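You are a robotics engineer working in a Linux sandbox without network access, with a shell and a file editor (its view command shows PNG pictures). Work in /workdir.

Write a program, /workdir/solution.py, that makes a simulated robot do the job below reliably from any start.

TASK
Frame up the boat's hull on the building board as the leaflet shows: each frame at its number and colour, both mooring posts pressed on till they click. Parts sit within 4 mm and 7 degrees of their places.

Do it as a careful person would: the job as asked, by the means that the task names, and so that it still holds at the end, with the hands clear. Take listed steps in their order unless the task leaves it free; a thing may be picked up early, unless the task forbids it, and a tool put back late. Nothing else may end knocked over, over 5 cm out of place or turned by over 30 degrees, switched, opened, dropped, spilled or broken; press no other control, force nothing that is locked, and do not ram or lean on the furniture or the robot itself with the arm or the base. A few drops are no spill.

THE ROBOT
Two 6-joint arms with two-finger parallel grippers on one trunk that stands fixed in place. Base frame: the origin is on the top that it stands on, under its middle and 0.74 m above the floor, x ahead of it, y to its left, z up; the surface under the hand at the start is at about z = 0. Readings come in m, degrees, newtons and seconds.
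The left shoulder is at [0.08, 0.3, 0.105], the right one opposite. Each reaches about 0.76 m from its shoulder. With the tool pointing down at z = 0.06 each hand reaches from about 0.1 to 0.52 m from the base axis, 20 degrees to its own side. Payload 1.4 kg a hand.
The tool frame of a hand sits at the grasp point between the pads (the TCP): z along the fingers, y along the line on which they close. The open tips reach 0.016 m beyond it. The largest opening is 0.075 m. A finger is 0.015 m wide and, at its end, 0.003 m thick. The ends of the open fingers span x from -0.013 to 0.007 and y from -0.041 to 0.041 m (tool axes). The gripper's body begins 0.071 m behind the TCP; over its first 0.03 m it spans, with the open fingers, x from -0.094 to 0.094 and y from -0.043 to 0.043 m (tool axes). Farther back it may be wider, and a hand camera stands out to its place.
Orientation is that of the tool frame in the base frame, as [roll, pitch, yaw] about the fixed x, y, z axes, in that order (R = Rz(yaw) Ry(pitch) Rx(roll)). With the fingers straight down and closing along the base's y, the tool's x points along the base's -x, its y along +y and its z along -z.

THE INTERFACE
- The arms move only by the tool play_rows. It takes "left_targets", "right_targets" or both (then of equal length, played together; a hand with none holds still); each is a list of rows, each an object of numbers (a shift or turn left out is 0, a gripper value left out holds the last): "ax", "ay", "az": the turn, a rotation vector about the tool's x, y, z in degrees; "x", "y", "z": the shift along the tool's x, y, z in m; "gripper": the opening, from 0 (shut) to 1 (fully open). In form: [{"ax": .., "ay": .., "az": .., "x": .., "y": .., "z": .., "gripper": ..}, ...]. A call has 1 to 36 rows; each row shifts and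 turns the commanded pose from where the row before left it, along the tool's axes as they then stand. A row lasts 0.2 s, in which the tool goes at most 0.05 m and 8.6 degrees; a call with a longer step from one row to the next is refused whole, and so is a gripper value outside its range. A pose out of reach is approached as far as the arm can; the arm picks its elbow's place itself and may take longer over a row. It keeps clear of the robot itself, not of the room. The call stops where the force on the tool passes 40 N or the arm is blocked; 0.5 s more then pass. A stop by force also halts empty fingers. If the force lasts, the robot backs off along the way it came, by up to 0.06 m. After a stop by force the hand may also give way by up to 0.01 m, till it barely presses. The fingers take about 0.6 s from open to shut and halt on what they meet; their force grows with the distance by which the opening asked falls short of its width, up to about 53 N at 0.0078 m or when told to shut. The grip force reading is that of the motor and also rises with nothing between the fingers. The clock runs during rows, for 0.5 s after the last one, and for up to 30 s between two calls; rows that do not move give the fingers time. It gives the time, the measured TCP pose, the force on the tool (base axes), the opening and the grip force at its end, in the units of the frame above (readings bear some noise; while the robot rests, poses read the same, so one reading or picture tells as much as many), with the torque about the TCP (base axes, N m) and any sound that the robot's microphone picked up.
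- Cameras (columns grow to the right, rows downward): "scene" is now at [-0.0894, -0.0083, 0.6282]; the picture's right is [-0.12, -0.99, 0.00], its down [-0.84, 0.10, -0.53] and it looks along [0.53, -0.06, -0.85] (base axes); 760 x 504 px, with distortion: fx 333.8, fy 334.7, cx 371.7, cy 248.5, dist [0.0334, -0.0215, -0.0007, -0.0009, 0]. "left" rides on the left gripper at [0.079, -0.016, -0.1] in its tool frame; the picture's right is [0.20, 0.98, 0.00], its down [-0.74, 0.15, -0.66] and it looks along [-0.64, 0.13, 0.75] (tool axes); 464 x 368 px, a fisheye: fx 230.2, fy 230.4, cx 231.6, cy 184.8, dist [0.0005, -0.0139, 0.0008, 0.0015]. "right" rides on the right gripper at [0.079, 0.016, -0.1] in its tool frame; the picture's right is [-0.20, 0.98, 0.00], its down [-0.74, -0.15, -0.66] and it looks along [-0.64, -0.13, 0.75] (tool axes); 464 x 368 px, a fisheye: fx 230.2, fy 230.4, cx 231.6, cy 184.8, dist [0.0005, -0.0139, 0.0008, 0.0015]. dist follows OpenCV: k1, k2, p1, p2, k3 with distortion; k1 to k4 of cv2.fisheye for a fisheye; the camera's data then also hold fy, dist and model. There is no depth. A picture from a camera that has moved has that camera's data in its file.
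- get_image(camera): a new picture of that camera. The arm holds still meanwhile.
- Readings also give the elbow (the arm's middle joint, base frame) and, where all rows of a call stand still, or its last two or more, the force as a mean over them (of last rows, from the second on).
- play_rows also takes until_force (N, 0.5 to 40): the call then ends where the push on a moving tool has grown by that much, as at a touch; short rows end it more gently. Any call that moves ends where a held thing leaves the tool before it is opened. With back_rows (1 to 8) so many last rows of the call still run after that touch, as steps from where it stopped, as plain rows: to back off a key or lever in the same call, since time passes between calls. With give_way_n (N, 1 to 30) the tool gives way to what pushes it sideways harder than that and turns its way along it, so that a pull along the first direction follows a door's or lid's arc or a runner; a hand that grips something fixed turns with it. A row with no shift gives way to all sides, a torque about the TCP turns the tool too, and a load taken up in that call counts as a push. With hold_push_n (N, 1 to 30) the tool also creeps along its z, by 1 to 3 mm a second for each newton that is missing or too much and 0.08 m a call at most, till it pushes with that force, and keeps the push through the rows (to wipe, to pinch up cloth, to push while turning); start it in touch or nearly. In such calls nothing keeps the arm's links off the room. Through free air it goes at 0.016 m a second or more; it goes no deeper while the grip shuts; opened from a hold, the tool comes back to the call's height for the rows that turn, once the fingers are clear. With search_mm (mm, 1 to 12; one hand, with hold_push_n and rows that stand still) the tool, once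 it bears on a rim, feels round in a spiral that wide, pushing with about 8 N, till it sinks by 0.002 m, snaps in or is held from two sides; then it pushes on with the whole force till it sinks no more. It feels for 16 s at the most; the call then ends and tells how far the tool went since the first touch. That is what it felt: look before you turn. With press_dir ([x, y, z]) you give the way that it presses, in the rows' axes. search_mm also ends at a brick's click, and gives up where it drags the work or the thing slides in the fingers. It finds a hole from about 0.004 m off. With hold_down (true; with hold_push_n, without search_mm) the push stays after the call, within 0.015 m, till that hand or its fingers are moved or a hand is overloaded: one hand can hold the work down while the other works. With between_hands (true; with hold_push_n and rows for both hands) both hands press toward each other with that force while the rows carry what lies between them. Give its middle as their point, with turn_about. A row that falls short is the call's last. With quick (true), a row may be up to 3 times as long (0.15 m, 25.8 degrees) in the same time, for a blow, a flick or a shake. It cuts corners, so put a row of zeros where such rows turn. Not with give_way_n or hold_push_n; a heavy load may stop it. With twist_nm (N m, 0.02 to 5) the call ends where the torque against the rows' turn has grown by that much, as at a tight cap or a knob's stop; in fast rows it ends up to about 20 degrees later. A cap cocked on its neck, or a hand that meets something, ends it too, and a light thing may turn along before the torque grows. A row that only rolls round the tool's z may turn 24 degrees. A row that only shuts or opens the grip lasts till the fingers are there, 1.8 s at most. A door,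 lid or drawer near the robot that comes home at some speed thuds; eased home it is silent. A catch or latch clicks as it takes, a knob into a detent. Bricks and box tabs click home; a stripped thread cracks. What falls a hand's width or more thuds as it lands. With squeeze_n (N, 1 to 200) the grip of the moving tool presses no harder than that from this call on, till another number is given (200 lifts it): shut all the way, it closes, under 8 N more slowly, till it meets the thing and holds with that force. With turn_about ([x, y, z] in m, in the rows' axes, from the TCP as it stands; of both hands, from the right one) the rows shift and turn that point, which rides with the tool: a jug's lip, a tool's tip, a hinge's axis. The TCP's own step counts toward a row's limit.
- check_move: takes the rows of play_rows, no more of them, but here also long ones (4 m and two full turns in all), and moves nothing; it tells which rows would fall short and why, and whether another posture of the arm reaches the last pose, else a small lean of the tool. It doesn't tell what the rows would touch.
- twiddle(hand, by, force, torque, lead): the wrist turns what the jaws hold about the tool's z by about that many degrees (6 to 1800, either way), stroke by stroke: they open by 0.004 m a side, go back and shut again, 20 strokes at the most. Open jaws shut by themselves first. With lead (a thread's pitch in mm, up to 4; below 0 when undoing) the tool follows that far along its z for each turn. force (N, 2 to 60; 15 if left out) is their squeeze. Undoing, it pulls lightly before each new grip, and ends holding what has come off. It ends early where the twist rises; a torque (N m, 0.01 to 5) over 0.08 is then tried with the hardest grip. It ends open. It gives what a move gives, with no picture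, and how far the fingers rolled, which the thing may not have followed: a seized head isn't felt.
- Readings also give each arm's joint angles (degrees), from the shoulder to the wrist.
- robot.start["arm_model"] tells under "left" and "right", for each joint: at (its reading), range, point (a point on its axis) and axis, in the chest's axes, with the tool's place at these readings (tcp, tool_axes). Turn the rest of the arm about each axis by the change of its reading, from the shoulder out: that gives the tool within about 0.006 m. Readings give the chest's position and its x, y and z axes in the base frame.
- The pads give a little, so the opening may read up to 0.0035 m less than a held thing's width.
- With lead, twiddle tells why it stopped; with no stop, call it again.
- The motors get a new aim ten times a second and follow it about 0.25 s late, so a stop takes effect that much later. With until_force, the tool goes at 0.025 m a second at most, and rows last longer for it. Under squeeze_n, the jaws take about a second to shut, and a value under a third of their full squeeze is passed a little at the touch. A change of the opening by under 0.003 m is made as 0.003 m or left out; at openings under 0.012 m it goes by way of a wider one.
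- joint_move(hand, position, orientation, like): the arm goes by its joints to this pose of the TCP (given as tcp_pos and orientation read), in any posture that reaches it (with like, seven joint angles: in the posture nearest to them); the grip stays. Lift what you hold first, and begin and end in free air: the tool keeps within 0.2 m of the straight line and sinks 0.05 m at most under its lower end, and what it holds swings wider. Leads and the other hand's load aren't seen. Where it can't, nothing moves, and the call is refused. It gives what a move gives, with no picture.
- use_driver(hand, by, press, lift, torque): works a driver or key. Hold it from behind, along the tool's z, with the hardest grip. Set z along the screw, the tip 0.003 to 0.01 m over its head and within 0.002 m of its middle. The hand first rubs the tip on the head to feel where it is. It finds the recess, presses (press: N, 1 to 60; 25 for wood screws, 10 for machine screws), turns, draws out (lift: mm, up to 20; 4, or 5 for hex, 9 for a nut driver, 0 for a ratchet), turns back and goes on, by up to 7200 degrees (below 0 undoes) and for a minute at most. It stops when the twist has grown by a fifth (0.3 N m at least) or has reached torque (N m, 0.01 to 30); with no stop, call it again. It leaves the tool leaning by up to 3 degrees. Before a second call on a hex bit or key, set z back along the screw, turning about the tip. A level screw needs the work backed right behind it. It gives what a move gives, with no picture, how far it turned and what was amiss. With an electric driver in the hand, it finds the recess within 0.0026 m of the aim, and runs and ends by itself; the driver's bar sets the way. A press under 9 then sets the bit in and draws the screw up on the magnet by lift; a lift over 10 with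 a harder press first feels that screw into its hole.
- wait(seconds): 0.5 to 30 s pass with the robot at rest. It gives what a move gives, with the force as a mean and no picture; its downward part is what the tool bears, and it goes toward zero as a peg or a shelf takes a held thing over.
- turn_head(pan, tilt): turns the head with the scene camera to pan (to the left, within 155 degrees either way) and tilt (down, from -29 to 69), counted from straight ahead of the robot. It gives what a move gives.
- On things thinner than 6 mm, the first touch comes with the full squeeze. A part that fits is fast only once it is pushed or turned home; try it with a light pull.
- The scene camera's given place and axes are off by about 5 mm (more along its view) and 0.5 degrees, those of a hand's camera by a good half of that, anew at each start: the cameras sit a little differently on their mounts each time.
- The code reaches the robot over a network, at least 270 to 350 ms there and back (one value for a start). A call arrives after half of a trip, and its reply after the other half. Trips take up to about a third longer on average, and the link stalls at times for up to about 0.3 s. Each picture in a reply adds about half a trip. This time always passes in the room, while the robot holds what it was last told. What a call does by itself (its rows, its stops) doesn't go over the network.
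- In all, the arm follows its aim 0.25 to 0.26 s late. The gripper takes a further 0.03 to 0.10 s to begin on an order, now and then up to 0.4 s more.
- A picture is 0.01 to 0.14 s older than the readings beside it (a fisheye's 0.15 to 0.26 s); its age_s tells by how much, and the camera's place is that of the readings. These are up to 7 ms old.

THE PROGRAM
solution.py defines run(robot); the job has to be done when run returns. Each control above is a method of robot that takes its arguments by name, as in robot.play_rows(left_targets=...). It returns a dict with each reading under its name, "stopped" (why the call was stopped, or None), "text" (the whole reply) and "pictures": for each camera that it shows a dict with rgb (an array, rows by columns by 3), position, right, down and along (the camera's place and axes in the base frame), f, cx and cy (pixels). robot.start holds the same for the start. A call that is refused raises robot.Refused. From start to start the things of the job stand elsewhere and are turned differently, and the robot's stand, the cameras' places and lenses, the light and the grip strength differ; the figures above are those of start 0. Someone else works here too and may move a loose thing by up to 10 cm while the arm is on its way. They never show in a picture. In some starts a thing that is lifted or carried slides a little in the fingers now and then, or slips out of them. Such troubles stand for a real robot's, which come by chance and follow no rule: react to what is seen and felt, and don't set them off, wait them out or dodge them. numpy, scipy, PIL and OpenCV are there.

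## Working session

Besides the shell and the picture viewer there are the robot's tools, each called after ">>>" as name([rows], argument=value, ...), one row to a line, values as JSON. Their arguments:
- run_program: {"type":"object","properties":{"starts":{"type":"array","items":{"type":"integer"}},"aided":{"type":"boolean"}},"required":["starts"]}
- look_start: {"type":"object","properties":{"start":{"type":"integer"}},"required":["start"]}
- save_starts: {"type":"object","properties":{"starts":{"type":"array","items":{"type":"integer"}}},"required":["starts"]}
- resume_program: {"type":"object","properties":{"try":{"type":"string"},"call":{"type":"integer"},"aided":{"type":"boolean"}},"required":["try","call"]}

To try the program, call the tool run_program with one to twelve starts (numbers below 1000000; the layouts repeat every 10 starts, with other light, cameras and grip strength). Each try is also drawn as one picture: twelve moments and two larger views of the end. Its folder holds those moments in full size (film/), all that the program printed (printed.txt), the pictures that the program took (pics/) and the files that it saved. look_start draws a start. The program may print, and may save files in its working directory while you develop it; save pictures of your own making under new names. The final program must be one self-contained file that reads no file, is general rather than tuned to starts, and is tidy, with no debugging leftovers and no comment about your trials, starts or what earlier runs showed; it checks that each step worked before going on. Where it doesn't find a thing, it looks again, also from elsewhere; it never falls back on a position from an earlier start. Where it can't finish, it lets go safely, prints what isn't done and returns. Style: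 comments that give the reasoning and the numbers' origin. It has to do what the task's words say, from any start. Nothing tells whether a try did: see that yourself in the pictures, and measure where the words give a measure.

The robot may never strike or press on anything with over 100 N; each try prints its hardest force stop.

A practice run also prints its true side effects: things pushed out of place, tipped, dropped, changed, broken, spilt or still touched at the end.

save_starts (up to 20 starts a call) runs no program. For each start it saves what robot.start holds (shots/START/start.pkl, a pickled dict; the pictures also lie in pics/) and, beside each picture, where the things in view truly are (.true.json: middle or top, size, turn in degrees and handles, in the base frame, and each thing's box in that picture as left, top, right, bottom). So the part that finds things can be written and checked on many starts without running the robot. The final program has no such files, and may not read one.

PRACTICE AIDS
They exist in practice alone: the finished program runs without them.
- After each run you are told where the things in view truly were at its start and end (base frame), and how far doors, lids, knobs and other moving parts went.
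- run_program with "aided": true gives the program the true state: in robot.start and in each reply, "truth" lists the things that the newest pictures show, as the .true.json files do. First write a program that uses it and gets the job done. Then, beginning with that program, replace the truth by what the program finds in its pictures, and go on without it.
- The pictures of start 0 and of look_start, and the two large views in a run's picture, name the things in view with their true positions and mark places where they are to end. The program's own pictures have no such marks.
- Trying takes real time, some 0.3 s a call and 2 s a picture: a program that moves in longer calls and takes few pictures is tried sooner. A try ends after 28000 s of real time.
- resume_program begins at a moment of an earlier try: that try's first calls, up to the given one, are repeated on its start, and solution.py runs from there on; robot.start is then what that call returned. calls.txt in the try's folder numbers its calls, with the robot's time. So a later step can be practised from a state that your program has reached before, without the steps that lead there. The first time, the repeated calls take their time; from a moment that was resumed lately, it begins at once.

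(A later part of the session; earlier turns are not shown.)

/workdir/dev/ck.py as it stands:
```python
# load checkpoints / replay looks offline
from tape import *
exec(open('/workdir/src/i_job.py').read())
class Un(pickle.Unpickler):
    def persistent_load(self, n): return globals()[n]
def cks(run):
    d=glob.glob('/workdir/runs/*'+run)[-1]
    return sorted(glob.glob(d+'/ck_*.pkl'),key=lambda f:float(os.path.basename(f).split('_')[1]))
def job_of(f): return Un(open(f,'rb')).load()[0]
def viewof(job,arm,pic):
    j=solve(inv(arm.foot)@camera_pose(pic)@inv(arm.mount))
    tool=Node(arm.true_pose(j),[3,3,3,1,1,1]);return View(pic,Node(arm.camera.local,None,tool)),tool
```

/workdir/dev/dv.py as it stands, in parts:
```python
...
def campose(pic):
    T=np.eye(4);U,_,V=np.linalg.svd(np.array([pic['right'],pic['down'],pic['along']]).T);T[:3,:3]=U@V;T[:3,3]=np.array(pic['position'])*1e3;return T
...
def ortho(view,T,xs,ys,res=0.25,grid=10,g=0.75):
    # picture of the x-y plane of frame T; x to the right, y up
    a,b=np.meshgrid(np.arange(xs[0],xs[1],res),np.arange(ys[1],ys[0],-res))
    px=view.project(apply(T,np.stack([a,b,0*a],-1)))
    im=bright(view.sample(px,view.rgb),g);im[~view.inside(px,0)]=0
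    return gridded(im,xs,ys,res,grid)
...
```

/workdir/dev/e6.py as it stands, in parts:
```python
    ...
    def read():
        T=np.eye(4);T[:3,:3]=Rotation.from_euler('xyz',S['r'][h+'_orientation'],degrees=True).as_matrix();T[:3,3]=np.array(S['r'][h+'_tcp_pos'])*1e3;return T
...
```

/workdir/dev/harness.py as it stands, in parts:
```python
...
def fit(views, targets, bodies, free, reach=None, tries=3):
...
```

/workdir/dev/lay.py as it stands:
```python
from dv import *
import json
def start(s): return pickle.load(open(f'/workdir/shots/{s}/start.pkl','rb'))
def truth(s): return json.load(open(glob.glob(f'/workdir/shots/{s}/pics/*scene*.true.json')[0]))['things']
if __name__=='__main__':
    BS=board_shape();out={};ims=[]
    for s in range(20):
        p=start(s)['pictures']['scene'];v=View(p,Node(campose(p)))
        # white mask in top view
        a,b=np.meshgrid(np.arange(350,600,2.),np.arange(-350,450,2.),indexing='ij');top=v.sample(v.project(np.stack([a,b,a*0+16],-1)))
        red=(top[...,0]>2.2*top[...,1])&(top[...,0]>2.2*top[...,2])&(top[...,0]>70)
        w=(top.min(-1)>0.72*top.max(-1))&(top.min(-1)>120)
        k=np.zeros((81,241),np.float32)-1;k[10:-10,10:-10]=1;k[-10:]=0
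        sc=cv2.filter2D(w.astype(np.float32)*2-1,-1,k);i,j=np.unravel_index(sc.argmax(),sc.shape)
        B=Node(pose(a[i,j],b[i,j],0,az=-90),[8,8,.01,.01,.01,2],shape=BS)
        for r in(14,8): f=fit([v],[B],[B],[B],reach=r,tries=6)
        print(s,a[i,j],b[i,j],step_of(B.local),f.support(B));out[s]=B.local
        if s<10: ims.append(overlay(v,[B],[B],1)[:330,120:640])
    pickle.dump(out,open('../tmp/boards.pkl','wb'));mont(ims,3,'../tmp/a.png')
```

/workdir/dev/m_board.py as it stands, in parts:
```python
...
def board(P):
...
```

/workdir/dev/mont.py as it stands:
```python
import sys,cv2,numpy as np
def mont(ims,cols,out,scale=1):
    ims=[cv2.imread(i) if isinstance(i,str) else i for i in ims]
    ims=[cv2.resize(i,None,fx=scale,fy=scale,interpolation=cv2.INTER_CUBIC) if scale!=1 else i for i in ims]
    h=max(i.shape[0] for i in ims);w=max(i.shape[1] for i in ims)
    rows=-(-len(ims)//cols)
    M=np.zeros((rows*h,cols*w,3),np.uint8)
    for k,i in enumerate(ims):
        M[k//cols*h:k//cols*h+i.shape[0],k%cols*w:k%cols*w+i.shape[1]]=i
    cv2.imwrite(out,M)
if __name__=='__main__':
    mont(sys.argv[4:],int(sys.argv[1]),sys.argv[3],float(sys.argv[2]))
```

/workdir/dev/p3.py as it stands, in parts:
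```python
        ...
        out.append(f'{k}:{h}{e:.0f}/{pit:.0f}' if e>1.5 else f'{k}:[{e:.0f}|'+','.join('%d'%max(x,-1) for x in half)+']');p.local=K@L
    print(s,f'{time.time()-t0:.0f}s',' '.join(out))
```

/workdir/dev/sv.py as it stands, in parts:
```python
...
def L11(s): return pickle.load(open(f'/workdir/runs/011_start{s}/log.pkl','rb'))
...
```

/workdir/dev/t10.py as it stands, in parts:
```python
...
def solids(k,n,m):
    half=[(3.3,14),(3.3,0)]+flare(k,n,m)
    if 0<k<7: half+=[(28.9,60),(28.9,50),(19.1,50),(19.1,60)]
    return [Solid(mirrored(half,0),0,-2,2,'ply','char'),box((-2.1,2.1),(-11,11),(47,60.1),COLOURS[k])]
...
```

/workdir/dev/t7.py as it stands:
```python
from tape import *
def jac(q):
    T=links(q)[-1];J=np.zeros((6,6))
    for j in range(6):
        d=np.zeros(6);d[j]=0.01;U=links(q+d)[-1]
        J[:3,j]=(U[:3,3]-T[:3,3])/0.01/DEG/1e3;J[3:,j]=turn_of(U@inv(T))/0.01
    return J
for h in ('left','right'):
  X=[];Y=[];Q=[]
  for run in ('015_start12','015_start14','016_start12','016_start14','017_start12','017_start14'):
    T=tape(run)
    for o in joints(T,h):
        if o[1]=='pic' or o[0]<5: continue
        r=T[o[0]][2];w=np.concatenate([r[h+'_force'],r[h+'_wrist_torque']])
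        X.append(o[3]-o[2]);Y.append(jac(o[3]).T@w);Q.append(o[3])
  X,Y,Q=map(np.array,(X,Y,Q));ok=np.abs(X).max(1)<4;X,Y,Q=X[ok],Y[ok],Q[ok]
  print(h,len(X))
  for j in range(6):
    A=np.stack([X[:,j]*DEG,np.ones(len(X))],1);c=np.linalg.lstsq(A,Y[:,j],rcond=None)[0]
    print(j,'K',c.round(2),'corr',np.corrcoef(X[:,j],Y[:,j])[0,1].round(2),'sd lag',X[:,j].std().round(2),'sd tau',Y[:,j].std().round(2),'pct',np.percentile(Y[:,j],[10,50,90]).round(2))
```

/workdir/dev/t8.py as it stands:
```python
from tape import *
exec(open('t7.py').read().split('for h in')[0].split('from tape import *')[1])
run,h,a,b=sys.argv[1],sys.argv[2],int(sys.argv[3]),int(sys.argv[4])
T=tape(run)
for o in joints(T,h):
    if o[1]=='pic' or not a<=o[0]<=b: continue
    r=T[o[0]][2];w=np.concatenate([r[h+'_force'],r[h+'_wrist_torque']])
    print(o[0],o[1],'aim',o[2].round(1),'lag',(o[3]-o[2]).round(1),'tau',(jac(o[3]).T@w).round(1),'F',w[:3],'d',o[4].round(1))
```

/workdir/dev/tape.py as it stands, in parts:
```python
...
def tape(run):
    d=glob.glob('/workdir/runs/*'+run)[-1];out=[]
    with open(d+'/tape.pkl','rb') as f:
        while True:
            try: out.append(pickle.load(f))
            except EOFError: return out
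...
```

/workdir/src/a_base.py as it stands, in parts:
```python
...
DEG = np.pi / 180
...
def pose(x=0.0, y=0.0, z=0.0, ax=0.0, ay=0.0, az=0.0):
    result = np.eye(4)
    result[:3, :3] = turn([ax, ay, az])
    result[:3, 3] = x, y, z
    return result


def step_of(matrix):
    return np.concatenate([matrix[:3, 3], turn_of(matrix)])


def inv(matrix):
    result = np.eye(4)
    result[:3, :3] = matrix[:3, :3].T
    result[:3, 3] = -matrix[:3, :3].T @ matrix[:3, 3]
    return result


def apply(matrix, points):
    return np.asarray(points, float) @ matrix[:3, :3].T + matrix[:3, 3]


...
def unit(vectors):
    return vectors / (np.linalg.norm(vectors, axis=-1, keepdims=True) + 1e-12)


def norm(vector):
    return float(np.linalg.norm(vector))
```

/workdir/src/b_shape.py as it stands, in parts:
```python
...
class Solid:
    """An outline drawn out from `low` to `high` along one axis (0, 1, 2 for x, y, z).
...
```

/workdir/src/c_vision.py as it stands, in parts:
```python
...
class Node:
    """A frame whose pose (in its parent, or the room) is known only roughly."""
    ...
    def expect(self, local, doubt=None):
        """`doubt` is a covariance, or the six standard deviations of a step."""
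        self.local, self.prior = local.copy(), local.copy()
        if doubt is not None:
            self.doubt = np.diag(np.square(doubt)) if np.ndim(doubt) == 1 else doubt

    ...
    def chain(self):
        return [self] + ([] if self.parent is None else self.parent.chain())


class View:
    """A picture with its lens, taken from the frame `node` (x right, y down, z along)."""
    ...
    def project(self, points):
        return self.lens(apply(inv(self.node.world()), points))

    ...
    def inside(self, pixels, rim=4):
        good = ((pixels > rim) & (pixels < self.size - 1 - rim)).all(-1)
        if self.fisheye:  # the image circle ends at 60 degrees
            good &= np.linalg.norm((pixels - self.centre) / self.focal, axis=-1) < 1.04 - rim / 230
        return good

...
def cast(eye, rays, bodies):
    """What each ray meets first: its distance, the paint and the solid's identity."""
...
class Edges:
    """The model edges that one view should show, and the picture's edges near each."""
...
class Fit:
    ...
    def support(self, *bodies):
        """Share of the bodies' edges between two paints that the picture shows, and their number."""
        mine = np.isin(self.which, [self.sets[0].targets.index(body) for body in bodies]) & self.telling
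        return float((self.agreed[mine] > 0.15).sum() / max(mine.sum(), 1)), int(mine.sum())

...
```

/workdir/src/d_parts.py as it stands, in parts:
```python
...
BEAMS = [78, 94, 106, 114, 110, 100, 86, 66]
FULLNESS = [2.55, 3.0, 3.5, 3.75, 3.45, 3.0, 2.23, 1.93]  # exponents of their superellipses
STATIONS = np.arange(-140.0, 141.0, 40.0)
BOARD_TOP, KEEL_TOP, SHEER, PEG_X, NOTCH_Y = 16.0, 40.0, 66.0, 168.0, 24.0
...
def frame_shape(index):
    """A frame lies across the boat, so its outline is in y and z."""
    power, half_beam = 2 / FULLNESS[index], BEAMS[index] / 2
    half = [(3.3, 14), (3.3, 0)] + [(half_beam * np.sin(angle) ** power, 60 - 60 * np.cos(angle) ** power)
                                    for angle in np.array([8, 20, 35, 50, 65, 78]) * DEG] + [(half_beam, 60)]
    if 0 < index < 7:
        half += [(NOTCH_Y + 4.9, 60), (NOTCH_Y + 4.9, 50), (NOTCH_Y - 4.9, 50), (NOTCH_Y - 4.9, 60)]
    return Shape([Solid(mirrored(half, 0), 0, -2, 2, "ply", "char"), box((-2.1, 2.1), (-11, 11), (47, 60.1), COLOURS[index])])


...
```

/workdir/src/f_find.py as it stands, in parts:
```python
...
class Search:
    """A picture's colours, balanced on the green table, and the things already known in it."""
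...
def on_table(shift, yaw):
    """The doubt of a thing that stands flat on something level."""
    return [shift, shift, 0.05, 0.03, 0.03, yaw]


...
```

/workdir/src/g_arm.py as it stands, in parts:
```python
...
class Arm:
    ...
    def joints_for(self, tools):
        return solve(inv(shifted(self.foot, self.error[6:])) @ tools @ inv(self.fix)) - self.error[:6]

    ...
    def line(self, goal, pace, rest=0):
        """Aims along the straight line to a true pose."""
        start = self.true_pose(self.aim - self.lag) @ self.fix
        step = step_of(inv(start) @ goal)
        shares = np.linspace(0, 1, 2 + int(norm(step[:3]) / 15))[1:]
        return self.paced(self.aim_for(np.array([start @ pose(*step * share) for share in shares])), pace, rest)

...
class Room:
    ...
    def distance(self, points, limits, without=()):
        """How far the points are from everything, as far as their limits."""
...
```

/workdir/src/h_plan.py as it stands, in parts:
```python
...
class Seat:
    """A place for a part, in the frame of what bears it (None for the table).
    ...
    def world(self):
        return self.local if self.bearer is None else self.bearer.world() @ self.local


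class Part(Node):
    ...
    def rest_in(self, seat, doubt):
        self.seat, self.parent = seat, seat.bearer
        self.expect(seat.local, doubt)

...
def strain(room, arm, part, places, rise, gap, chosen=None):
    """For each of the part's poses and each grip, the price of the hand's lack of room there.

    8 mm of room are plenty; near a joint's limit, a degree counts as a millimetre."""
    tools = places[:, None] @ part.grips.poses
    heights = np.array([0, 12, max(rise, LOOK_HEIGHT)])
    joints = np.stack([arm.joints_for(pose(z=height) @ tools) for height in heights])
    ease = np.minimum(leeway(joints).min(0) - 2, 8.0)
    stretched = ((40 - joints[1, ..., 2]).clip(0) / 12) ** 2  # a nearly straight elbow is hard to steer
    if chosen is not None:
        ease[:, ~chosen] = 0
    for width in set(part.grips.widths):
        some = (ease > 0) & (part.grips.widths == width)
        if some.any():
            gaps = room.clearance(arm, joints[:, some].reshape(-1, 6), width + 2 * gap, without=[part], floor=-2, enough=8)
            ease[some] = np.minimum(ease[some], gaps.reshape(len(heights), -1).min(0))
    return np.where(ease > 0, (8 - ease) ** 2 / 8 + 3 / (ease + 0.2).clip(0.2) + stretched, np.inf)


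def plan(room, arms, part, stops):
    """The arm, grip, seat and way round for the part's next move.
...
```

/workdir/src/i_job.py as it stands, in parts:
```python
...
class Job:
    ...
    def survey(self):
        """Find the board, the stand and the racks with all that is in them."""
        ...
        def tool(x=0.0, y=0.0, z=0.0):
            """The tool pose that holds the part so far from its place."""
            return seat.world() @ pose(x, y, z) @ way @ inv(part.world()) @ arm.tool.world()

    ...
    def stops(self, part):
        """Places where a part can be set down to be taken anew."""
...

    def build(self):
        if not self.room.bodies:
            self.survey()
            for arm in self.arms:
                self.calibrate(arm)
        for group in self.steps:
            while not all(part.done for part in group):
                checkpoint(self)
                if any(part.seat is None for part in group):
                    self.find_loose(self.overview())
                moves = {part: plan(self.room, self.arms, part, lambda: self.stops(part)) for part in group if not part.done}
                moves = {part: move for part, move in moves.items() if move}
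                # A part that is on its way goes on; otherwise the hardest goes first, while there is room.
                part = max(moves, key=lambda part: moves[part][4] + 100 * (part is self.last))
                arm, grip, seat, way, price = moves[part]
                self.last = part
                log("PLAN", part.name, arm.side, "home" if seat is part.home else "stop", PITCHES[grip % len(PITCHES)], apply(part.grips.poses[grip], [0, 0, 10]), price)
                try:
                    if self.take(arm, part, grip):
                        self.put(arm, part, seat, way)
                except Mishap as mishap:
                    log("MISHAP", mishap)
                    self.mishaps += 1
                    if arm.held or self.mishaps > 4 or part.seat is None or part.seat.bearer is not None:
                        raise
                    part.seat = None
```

```bash
cd /workdir/dev && cat > f2.py <<'EOF'
from ck import *
# ortho pictures of each frame's face from the looks after checkpoints
best={}
for run in ('020_start14','020_start12'):
    T=tape(run);idx=[i for i,t in enumerate(T) if t[0]=='checkpoint']
    for f,i,i2 in zip(cks(run),idx,idx[1:]+[len(T)]):
        job=job_of(f);pics=[t for t in T[i:i2] if t[0]=='get_image' and t[1]['camera']!='scene']
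        for t in pics[:1]+pics[-1:]:
            h=t[1]['camera'];arm=job.arms[h=='right'];v,tool=viewof(job,arm,t[2]['pictures'][h])
            root=min(job.racks+[job.board],key=lambda r:norm(apply(r.world(),[70*(r is not job.board),0,0])-tool.world()[:3,3]))
            fam=[b for b in job.room.bodies if root in b.chain()]
            r=fit([v],fam,job.room.bodies,[tool])
            if r.support(root)[0]<0.8: continue
            for k,fr in enumerate(job.frames):
                if fr not in fam: continue
                eye=apply(inv(fr.world()),v.node.world()[:3,3]);d=eye-[0,0,30];s=np.sign(eye[0])
                pts=apply(fr.world(),[(2*s,y,z) for y in np.linspace(-30,30,7) for z in (12,25,40)])
                e=v.node.world()[:3,3];vis=(cast(e,unit(pts-e),job.room.bodies)[0]>np.linalg.norm(pts-e,axis=1)-1)&v.inside(v.project(pts))
                q=abs(d[0])/norm(d)**2*vis.mean()**3
                if q>best.get(k,(0,))[0]: best[k]=(q,v,fr.world()@pose(2*s)@YZ)
ims=[]
for k in range(8):
    q,v,P=best[k];im=ortho(v,P,(-62,62),(-6,66),0.31,0)
    for y,z in frame_shape(k).solids[0].outline: cv2.circle(im,(int((y+62)/.31),int((66-z)/.31)),2,(0,255,0),-1)
    ims.append(im);print(k,round(q*1e3,1))
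mont(ims,4,'../tmp/a.png',1)
EOF
python3 f2.py; grep -h "RESULT keel" ../runs/020_*/log.txt
```

```text
0 1.1
1 1.3
2 2.5
3 2.0
4 2.9
5 2.5
6 2.7
7 1.7
115 #47 L22 RESULT keel [-0.24 -0.18 0.05 -0.16 0.08 0.04]
194 #107 L52 RESULT keel [0.4 0.7 0.2 1.1 -0.2 -0.1]
120 #55 L27 RESULT keel [-0.12 -0.12 0.41 0.17 -0.11 -0.02]
113 #47 L22 RESULT keel [0.6 0.7 3.5 -0.9 0.3 0.4]
```

View /workdir/tmp/a.png

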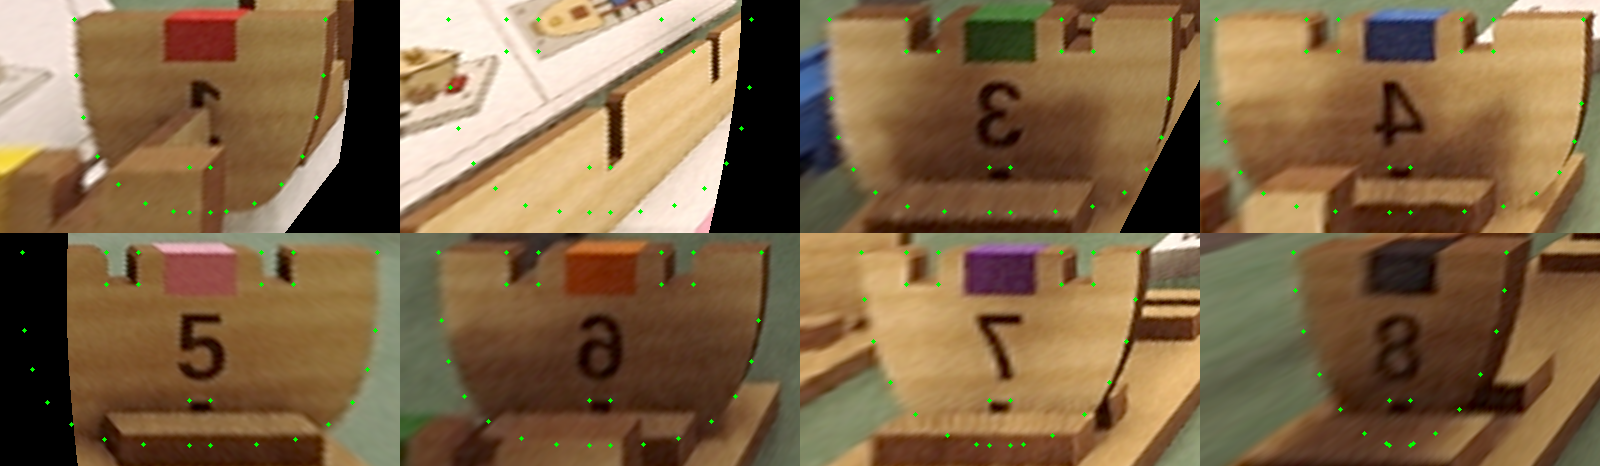

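```bash
cd /workdir/dev && cat > f3.py <<'EOF'
from ck import *
pts={k:[] for k in range(8)}
for run in ('020_start12','020_start21','020_start14'):
    T=tape(run);idx=[i for i,t in enumerate(T) if t[0]=='checkpoint']
    for f,i,i2 in zip(cks(run),idx,idx[1:]+[len(T)]):
        job=job_of(f);pics=[t for t in T[i:i2] if t[0]=='get_image' and t[1]['camera']!='scene']
        seated=[fr for fr in job.frames if fr.done]
        if not seated: continue
        lastp=None
        for t in pics:
            h=t[1]['camera'];arm=job.arms[h=='right'];v,tool=viewof(job,arm,t[2]['pictures'][h])
            loc=apply(inv(job.board.world()),tool.world()[:3,3])
            if abs(loc[1])>40 or (lastp is not None and norm(loc-lastp)<15): continue
            lastp=loc;fam=[job.board,job.keel]+seated
            for fr in seated: fr.expect(fr.local,[.3,.15,.1,.2,.5,1.5])
            r=fit([v],[job.board,job.keel],fam,[tool])
            if r.support(job.board)[0]<0.8: continue
            r=fit([v],fam,fam,[tool]+seated,5)
            for fr in seated:
                k=job.frames.index(fr);e=Edges(v,[fr],fam,5,2.0);L=e.local
                rel=np.stack([L[:,0]*0,L[:,1]/(BEAMS[k]/2)**2,(L[:,2]-60)/3600],1);n=unit(rel)
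                s=((v.project(apply(fr.world(),L+n*.1))-v.project(apply(fr.world(),L)))*e.normal).sum(1)*10
                ok=(abs(L[:,0])>1.9)&(L[:,2]<57)&(np.hypot(L[:,1]/(BEAMS[k]/2),(L[:,2]-60)/60)>0.9)&(abs(s)>0.5)&(e.quality[:,0]>0.45)&((e.paints[0]<2)|(e.paints[1]<2))
                P=L[ok]+n[ok]*(e.place[ok,0]/s[ok])[:,None];pts[k]+=list(P[:,1:])
            for fr in seated: fr.local=fr.prior
pickle.dump(pts,open('../tmp/fpts.pkl','wb'))
ims=[]
for k in range(8):
    im=np.full((400,400,3),255,np.uint8);f=lambda y,z:(int(abs(y)*6.4),int(390-z*6.4))
    for g in range(0,61,10): cv2.line(im,f(g,0),f(g,60),(220,220,220));cv2.line(im,f(0,g),f(60,g),(220,220,220))
    o=frame_shape(k).solids[0].outline;cv2.polylines(im,[np.array([f(*p) for p in o[:9]])],False,(0,180,0),1)
    for p in pts[k]: cv2.circle(im,f(*p),1,(255,0,0),-1)
    ims.append(im);print(k,len(pts[k]))
mont(ims,4,'../tmp/a.png',1)
EOF
python3 f3.py
```

```text
0 401
1 1147
2 1176
3 738
4 704
5 589
6 235
7 622
```

View /workdir/tmp/a.png

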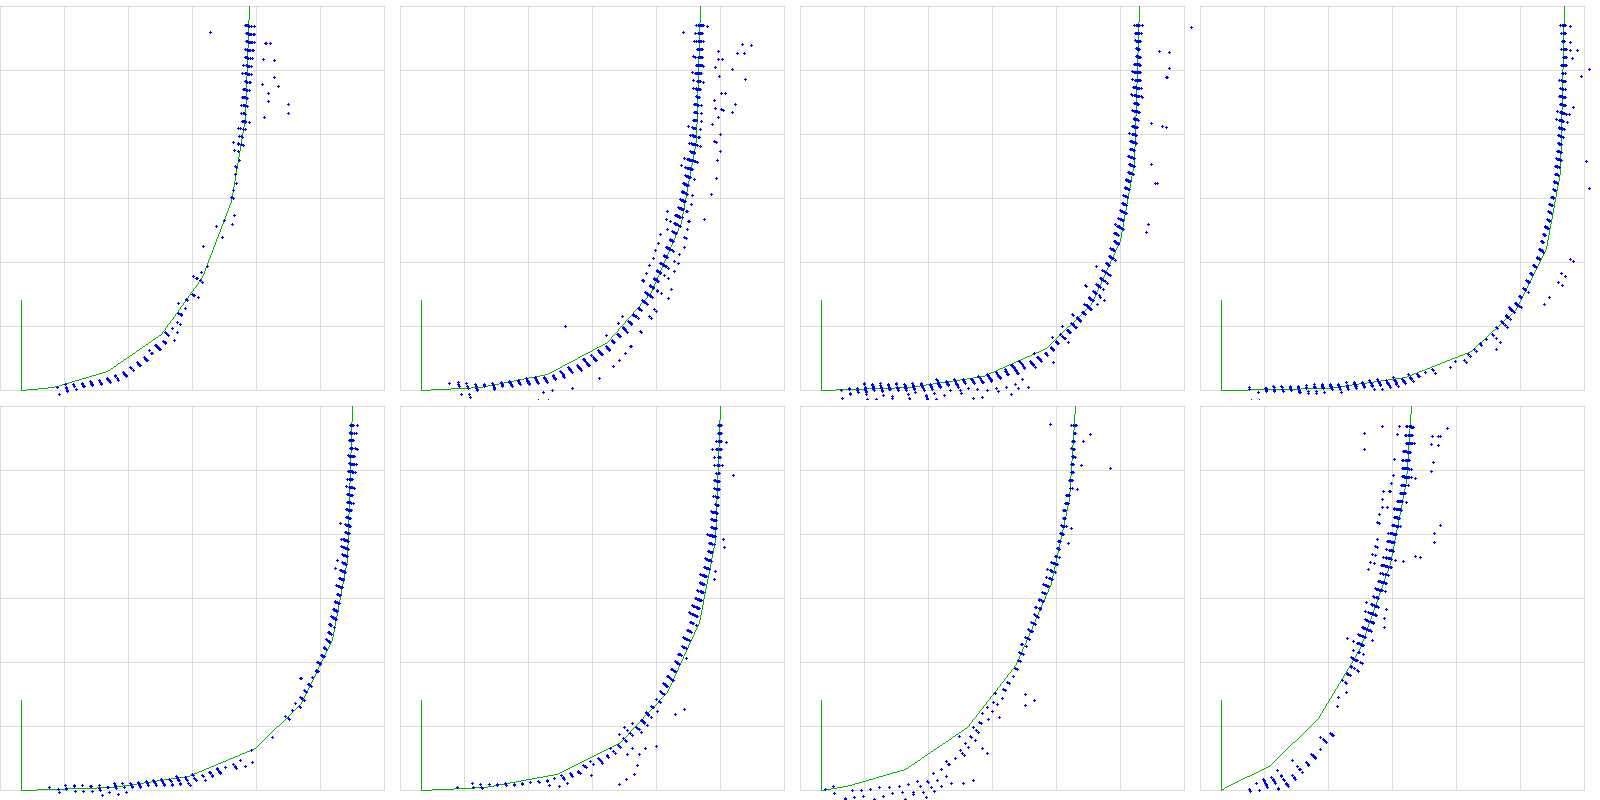

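```bash
cd /workdir/dev && cat > f4.py <<'EOF'
from ck import *
from scipy.optimize import least_squares
pts=pickle.load(open('../tmp/fpts.pkl','rb'))
Z=np.array([2,8,17,29,44.]);out=[]
for k in range(8):
    P=np.abs(np.array(pts[k])*[1,0])+np.array(pts[k])*[0,1];b=BEAMS[k]/2;P=P[P[:,0]>8]
    def res(y):
        o=np.array([(-5,0),(y[0]*0.5,0),*zip(y,Z),(b,60),(-5,60)]);s=Solid(o,0,-9,9,'ply')
        return np.concatenate([s.distance(np.insert(P,0,0,1)),0.3*(y-y0)])
    y0=b*np.array([.56,.75,.87,.95,.99]) if k<6 else b*np.array([.45,.62,.76,.88,.96])
    r=least_squares(res,y0,loss='cauchy',f_scale=0.4);out.append(tuple(np.round(r.x,1).tolist()));print(k,out[-1],(r.x/b).round(2),np.median(abs(r.fun)).round(2))
print(out)
EOF
python3 f4.py
```

```text
0 (19.4, 26.3, 31.2, 36.2, 38.5) [0.5  0.67 0.8  0.93 0.99] 0.22
1 (25.9, 34.3, 40.2, 44.3, 46.6) [0.55 0.73 0.85 0.94 0.99] 0.21
2 (32.1, 41.6, 47.3, 51.0, 52.7) [0.61 0.79 0.89 0.96 0.99] 0.21
3 (35.9, 45.7, 51.7, 55.2, 56.8) [0.63 0.8  0.91 0.97 1.  ] 0.18
4 (32.4, 42.8, 49.0, 52.8, 54.7) [0.59 0.78 0.89 0.96 0.99] 0.16
5 (26.9, 36.1, 42.3, 46.7, 49.6) [0.54 0.72 0.85 0.93 0.99] 0.19
6 (33.1, 26.5, 33.0, 37.7, 41.9) [0.77 0.62 0.77 0.88 0.98] 0.28
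7 (14.8, 20.2, 23.0, 27.4, 31.4) [0.45 0.61 0.7  0.83 0.95] 0.31
[(19.4, 26.3, 31.2, 36.2, 38.5), (25.9, 34.3, 40.2, 44.3, 46.6), (32.1, 41.6, 47.3, 51.0, 52.7), (35.9, 45.7, 51.7, 55.2, 56.8), (32.4, 42.8, 49.0, 52.8, 54.7), (26.9, 36.1, 42.3, 46.7, 49.6), (33.1, 26.5, 33.0, 37.7, 41.9), (14.8, 20.2, 23.0, 27.4, 31.4)]
```

```bash
cd /workdir && python3 - <<'EOF'
p='src/d_parts.py';s=open(p).read()
a=s.index('BEAMS =');b=s.index('STATIONS =')
s=s[:a]+'''LEVELS = (2, 8, 17, 29, 44, 60)  # heights at which the frames have these half-widths:
SECTIONS = [(19.4, 26.0, 31.4, 36.0, 38.5, 39), (25.9, 34.3, 40.2, 44.3, 46.6, 47), (32.1, 41.6, 47.3, 51.0, 52.7, 53),
            (35.9, 45.7, 51.7, 55.2, 56.8, 57), (32.4, 42.8, 49.0, 52.8, 54.7, 55), (26.9, 36.1, 42.3, 46.7, 49.6, 50),
            (20.0, 26.7, 32.7, 37.7, 41.7, 43), (13.6, 18.8, 23.0, 27.5, 31.3, 33)]
'''+s[b:]
a=s.index('    power, half_beam');b=s.index('    if 0 < index < 7')
s=s[:a]+'''    half = [(3.3, 14), (3.3, 0), (SECTIONS[index][0] / 2, 0), *zip(SECTIONS[index], LEVELS)]
'''+s[b:]
open(p,'w').write(s)
EOF
echo "BEAMS=[2*s[-1] for s in SECTIONS]" >> dev/dv.py
cd dev; sed -i 's/        job=job_of(f);pics/        job=job_of(f)\n        for k,fr in enumerate(job.frames): fr.shape=frame_shape(k)\n        pics/' f3.py; python3 f3.py >/dev/null; python3 f4.py | tail -9 | head -8; cd ..; awk '$1>=902 && $1<=935' runs/020_start14/log.txt | grep -v "peck\|gate" | head -14 | cut -d' ' -f3- | sed 's/  */ /g' | cut -c1-150; cd dev; python3 t8.py 020_start14 right 511 520 | cut -c1-170
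```

```text
0 (19.8, 26.2, 31.2, 36.1, 38.5) [0.51 0.67 0.8  0.93 0.99] 0.21
1 (26.4, 34.4, 40.1, 44.2, 46.6) [0.56 0.73 0.85 0.94 0.99] 0.18
2 (33.1, 41.6, 47.2, 50.8, 52.6) [0.62 0.78 0.89 0.96 0.99] 0.17
3 (38.3, 45.8, 51.6, 55.1, 56.7) [0.67 0.8  0.9  0.97 1.  ] 0.14
4 (33.6, 42.8, 48.9, 52.7, 54.6) [0.61 0.78 0.89 0.96 0.99] 0.15
5 (27.6, 36.0, 42.0, 46.6, 49.5) [0.55 0.72 0.84 0.93 0.99] 0.16
6 (21.1, 26.4, 32.7, 37.6, 41.7) [0.49 0.61 0.76 0.87 0.97] 0.23
7 (15.7, 19.2, 22.6, 27.3, 31.1) [0.48 0.58 0.69 0.83 0.94] 0.3
L202 closed 35.50 off [-0.90 0.07 -0.66 0.35 0.08 0.14]
L203 watch (0.84,99) (1.00,12) tool [4.5 -1.2 -0.6 -0.1 0.4 -0.0] palm [-0.27 -0.45 -0.97 0.47 -0.14 -0.03]
L203 lag [-0.36 -0.26 0.59 0.38 0.69 0.56] [2.6 4.1 8.6]
L204 watch (0.92,98) (1.00,9) tool [0.5 -2.6 -1.7 0.4 -0.1 -0.2] palm [-0.24 -0.37 -0.86 0.70 0.41 -0.26]
L204 hover [-1.6 5.8 7.8 1.9 0.3 -0.1]
L204 lag [-0.5 -0.9 -1.4 0.4 1.3 0.7] [-4.5 -1.4 -2.3]
L205 watch (0.81,93) (0.87,15) tool [1.2 1.5 0.7 -0.4 0.2 0.0] palm [-0.22 -0.38 -0.93 0.69 0.15 -0.22]
L205 hover [2.6 -6.4 -4.0 -1.1 -0.1 0.4]
L205 lag [-0.4 -1.7 -2.4 -0.6 0.6 0.8] [1.1 -0.9 1.3]
L206 watch (0.86,97) (1.00,12) tool [-0.58 -0.79 -0.35 0.12 -0.16 -0.05] palm [-0.33 -0.41 -0.83 0.80 0.22 -0.19]
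L206 hover [1.2 3.2 1.3 0.7 -0.3 -0.3]
L206 lag [-0.4 -0.9 -1.6 0.5 1.1 0.5] [-3.3 -0.0 -2.9]
L207 watch (0.86,93) (1.00,14) tool [0.52 0.45 0.02 -0.14 0.11 -0.03] palm [-0.2 -0.4 -1.0 0.7 0.1 -0.4]
L207 hover [1.4 -4.0 -3.8 -1.7 -0.4 0.5]
512 10 aim [30.3 55.2 12.5 91.9 28.7 58.9] lag [-0.4 -0.3 -0.6  0.4  0.7  0.6] tau [-0.3 -0.   0.3  0.5 -0.1 -0.1] F [-1.7 -1.9 -0.1] d [ 1.  -1.2  5.6]
514 9 aim [30.1 55.6 13.4 92.7 29.3 59. ] lag [-0.5 -0.9  1.4  0.4  1.3  0.7] tau [-0.7 -2.2 -1.9 -1.2 -0.   0.2] F [4.4 1.4 4.6] d [-3.8 -3.2  2. ]
516 9 aim [30.1 60.1  4.  96.9 28.9 58.7] lag [-0.4 -1.7  2.4 -0.6  0.6  0.8] tau [-0.7  0.1  0.2  0.2 -0.2  0. ] F [-0.1 -1.7 -0.3] d [-0.7 -3.5  4.2]
518 9 aim [30.1 59.   6.4 96.  29.2 58.9] lag [-0.4 -0.9  1.6  0.5  1.1  0.5] tau [-0.4 -1.3 -0.8 -0.3 -0.   0.1] F [ 1.4 -0.1  2.7] d [-4.6 -3.2  0.8]
520 9 aim [30.  61.5  1.3 98.6 29.2 59. ] lag [-0.5 -1.   1.   0.2  0.8  0.5] tau [ 0.1 -0.4 -0.1  0.2  0.1 -0. ] F [-1.  -0.5  0.6] d [-0.9 -3.2  4.7]
```

```bash
cd /workdir/dev && cat > p4.py <<'EOF'
# offline planner run on the ten layouts (survey cached)
from ck import *
from sv import L11
from lay import start
import time
def log(*a): pass
class Pk(pickle.Pickler):
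    def persistent_id(self,o):
        if isinstance(o,type) and globals().get(o.__name__) is o and o.__module__=='builtins' or (isinstance(o,type) and o.__name__ in('Node','Part','Seat','Shape','Solid','Grips','Room','Arm','Job','R')): return o.__name__
class R: pass
def mkjob(s):
    r=R();r.start=start(s);job=Job(r);f=f'../tmp/sv{s}.pkl'
    p=L11(s)[3]['pic'];job.overview=lambda pan=0:Search(View(p,Node(campose(p))))
    if not os.path.exists(f):
        job.survey()
        pickle.dump(([b.local for b in [job.board,job.stand]+job.racks],[(q.local,None if q.seat is None else job.slots.index(q.seat) if q in job.frames else -1,None if q.seat is None else (q.seat.local,q.seat.rise)) for q in job.parts],job.room.gaps),open(f,'wb'))
        return mkjob(s)
    B,P,job.room.gaps=pickle.load(open(f,'rb'))
    for b,l in zip([job.board,job.stand]+job.racks,B): b.local=l
    job.room.bodies=[job.board,job.stand]+job.racks
    for q,(l,k,st) in zip(job.parts,P):
        if k is None: continue
        q.rest_in(job.slots[k] if k>=0 else Seat(job.stand if q is job.keel or q in job.stringers else None,*st),on_table(1,1));job.room.bodies.append(q)
    return job
if __name__=='__main__':
  groups=eval(sys.argv[1])
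  for s in map(int,sys.argv[2:]):
    job=mkjob(s);t0=time.time();out=[]
    for g,group in enumerate(job.steps):
        while True:
            todo=[p for p in group if not p.done and p.seat]
            if not todo: break
            if g not in groups:
                for p in todo: p.rest_in(p.home,on_table(1,1));p.done=True
                continue
            m=job.choose(todo)
            if m is None:
                out.append('NONE:'+','.join(p.name for p in todo))
                for p in todo: p.rest_in(p.home,on_table(1,1));p.done=True
                continue
            part,(arm,grip,seat,way,price)=m;job.last=part
            q=arm.joints_for(seat.world()@way@part.grips.poses[grip]);pit=np.arccos(-(seat.world()@way@part.grips.poses[grip])[2,2])/DEG
            out.append(f"{part.name.replace('frame ','f')[:5]}:{arm.side[0]}{'' if seat is part.home else '>'}{price:.0f}/p{pit:.0f}e{q[2]:.0f}")
            part.rest_in(seat,on_table(1,1));part.expect(seat.local@way);part.done=seat is part.home
    print(s,step_of(job.board.local)[:2].round(),f'{time.time()-t0:.0f}s',' '.join(out),flush=True)
EOF
cd ..; python3 - <<'EOF'
p='src/d_parts.py';s=open(p).read()
a=s.index('SECTIONS =');b=s.index('STATIONS =')
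s=s[:a]+'''SECTIONS = [(19.8, 26.2, 31.2, 36.1, 38.5, 39), (26.4, 34.4, 40.1, 44.2, 46.6, 47), (33.1, 41.6, 47.2, 50.8, 52.6, 53),
            (37.0, 45.8, 51.6, 55.1, 56.7, 57), (33.6, 42.8, 48.9, 52.7, 54.6, 55), (27.6, 36.0, 42.0, 46.6, 49.5, 50),
            (21.1, 26.4, 32.7, 37.6, 41.7, 43), (15.2, 19.0, 22.7, 27.3, 31.1, 33)]
'''+s[b:]
open(p,'w').write(s)
p='src/i_job.py';s=open(p).read()
a=s.index('                moves = {part: plan(');b=s.index('                self.last = part')
s=s[:a]+'''                part, (arm, grip, seat, way, price) = self.choose([part for part in group if not part.done])
'''+s[b:]
s=s.replace('''    def build(self''','''    def choose(self, parts):
        """The next move.  A part that is on its way goes on; otherwise the hardest goes first, while there is room."""
        moves = [(part, plan(self.room, self.arms, part, lambda: self.stops(part))) for part in parts if part.seat]
        return max((entry for entry in moves if entry[1]), key=lambda entry: entry[1][4] + 100 * (entry[0] is self.last), default=None)

    def build(self''')
open(p,'w').write(s)
p='src/h_plan.py';s=open(p).read()
s=s.replace(".clip(0) / 12) ** 2  # a nearly",".clip(0) / 8) ** 2  # a nearly")
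open(p,'w').write(s)
EOF
cd dev; (python3 p4.py "[2,3,4,5]" 0 1 2 3 4 > ../tmp/p1.txt 2>&1 &) ; python3 p4.py "[2,3,4,5]" 5 6 7 8 9 > ../tmp/p2.txt 2>&1; sleep 8; cat ../tmp/p1.txt ../tmp/p2.txt
```

```text
Traceback (most recent call last):
  File "/workdir/dev/p4.py", line 28, in <module>
    job=mkjob(s);t0=time.time();out=[]
  File "/workdir/dev/p4.py", line 15, in mkjob
    job.survey()
    ~~~~~~~~~~^^
  File "<string>", line 82, in survey
NameError: name 'log' is not defined
Traceback (most recent call last):
  File "/workdir/dev/p4.py", line 28, in <module>
    job=mkjob(s);t0=time.time();out=[]
  File "/workdir/dev/p4.py", line 15, in mkjob
    job.survey()
    ~~~~~~~~~~^^
  File "<string>", line 82, in survey
NameError: name 'log' is not defined
```

```bash
cd /workdir/dev; sed -i 's/^exec(open(.\/workdir\/src\/i_job.py.).read())/def log(*a): pass\nimport dv as _dv\nfor _f in sorted(glob.glob("\/workdir\/src\/[i-z]_*.py")): exec(open(_f).read())/' ck.py; sed -i '/^def log(\*a): pass/d; /^class Pk/,/return o.__name__/d' p4.py; cat > pl.sh <<'EOF'
cd /workdir/dev; python3 p4.py "$1" 0 1 2 3 4 > ../tmp/p1.txt 2>&1 & python3 p4.py "$1" 5 6 7 8 9 > ../tmp/p2.txt 2>&1; wait; cat ../tmp/p1.txt ../tmp/p2.txt
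EOF
bash pl.sh "[2,3,4,5]"
```

```text
0 [435. -51.] 1s balla:r2/p25e65 motor:r2/p25e59 servo:r2/p25e51 far s:r2/p25e59 near :r2/p25e47 fored:r1/p25e81 after:l1/p25e56 bow p:l10/p50e34 stern:l2/p25e72
1 [494.   2.] 1s servo:r>17/p0e72 servo:l6/p35e43 balla:r6/p35e42 NONE:motor bed far s:l5/p40e38 near :l2/p30e52 after:l2/p30e66 fored:r1/p25e56 stern:l2/p25e54
2 [495.   9.] 2s motor:r>17/p0e68 motor:l7/p35e37 servo:r>17/p0e62 servo:l6/p35e45 balla:r12/p35e39 far s:r7/p45e40 near :r2/p30e49 fored:r1/p25e54 after:l1/p25e58 bow p:l9/p50e35 stern:l2/p25e63
3 [502.   7.] 1s servo:r>17/p0e67 servo:l6/p35e40 balla:r9/p35e37 NONE:motor bed far s:r7/p45e37 near :r2/p30e47 fored:r3/p45e47 after:l1/p25e55 stern:l2/p25e61
4 [492.  -2.] 1s servo:r>17/p0e68 servo:l6/p35e43 motor:r6/p35e37 balla:r5/p30e38 far s:r5/p40e41 near :r2/p25e49 fored:r2/p30e67 after:l1/p25e57 bow p:l12/p50e33 stern:l2/p25e54
5 [500.   4.] 4s servo:r>17/p0e62 servo:l6/p35e40 balla:r6/p35e39 NONE:motor bed far s:r7/p45e40 near :r2/p30e49 fored:r2/p30e63 after:l1/p25e55 bow p:l>13/p25e91 bow p:r2/p25e60 stern:l2/p25e61
6 [446. -53.] 4s motor:r2/p25e55 servo:r2/p25e47 balla:r2/p25e61 far s:l2/p30e44 near :r2/p25e44 fored:r1/p25e78 after:l1/p25e52 bow p:l>13/p25e76 bow p:r2/p25e80 stern:l2/p25e57
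7 [432. -49.] 1s motor:r2/p25e60 servo:r2/p25e52 balla:r2/p25e66 near :r2/p25e75 far s:r2/p25e60 fored:r1/p25e67 after:l1/p25e57 bow p:l9/p50e36 stern:l2/p25e76
8 [454. 160.] 5s servo:r>13/p0e72 servo:l2/p25e67 motor:r>13/p0e72 motor:l2/p25e65 balla:r>13/p0e72 balla:l2/p25e62 far s:l2/p30e49 near :l2/p25e63 fored:r2/p35e46 after:l1/p25e83 bow p:l2/p25e43 stern:l2/p25e78
9 [489.   4.] 2s servo:r>14/p0e62 servo:l4/p30e40 motor:r9/p35e37 balla:r6/p35e45 far s:r5/p40e40 near :r2/p25e49 fored:r1/p25e58 after:l1/p25e59 bow p:l8/p50e37 stern:l2/p25e57
```

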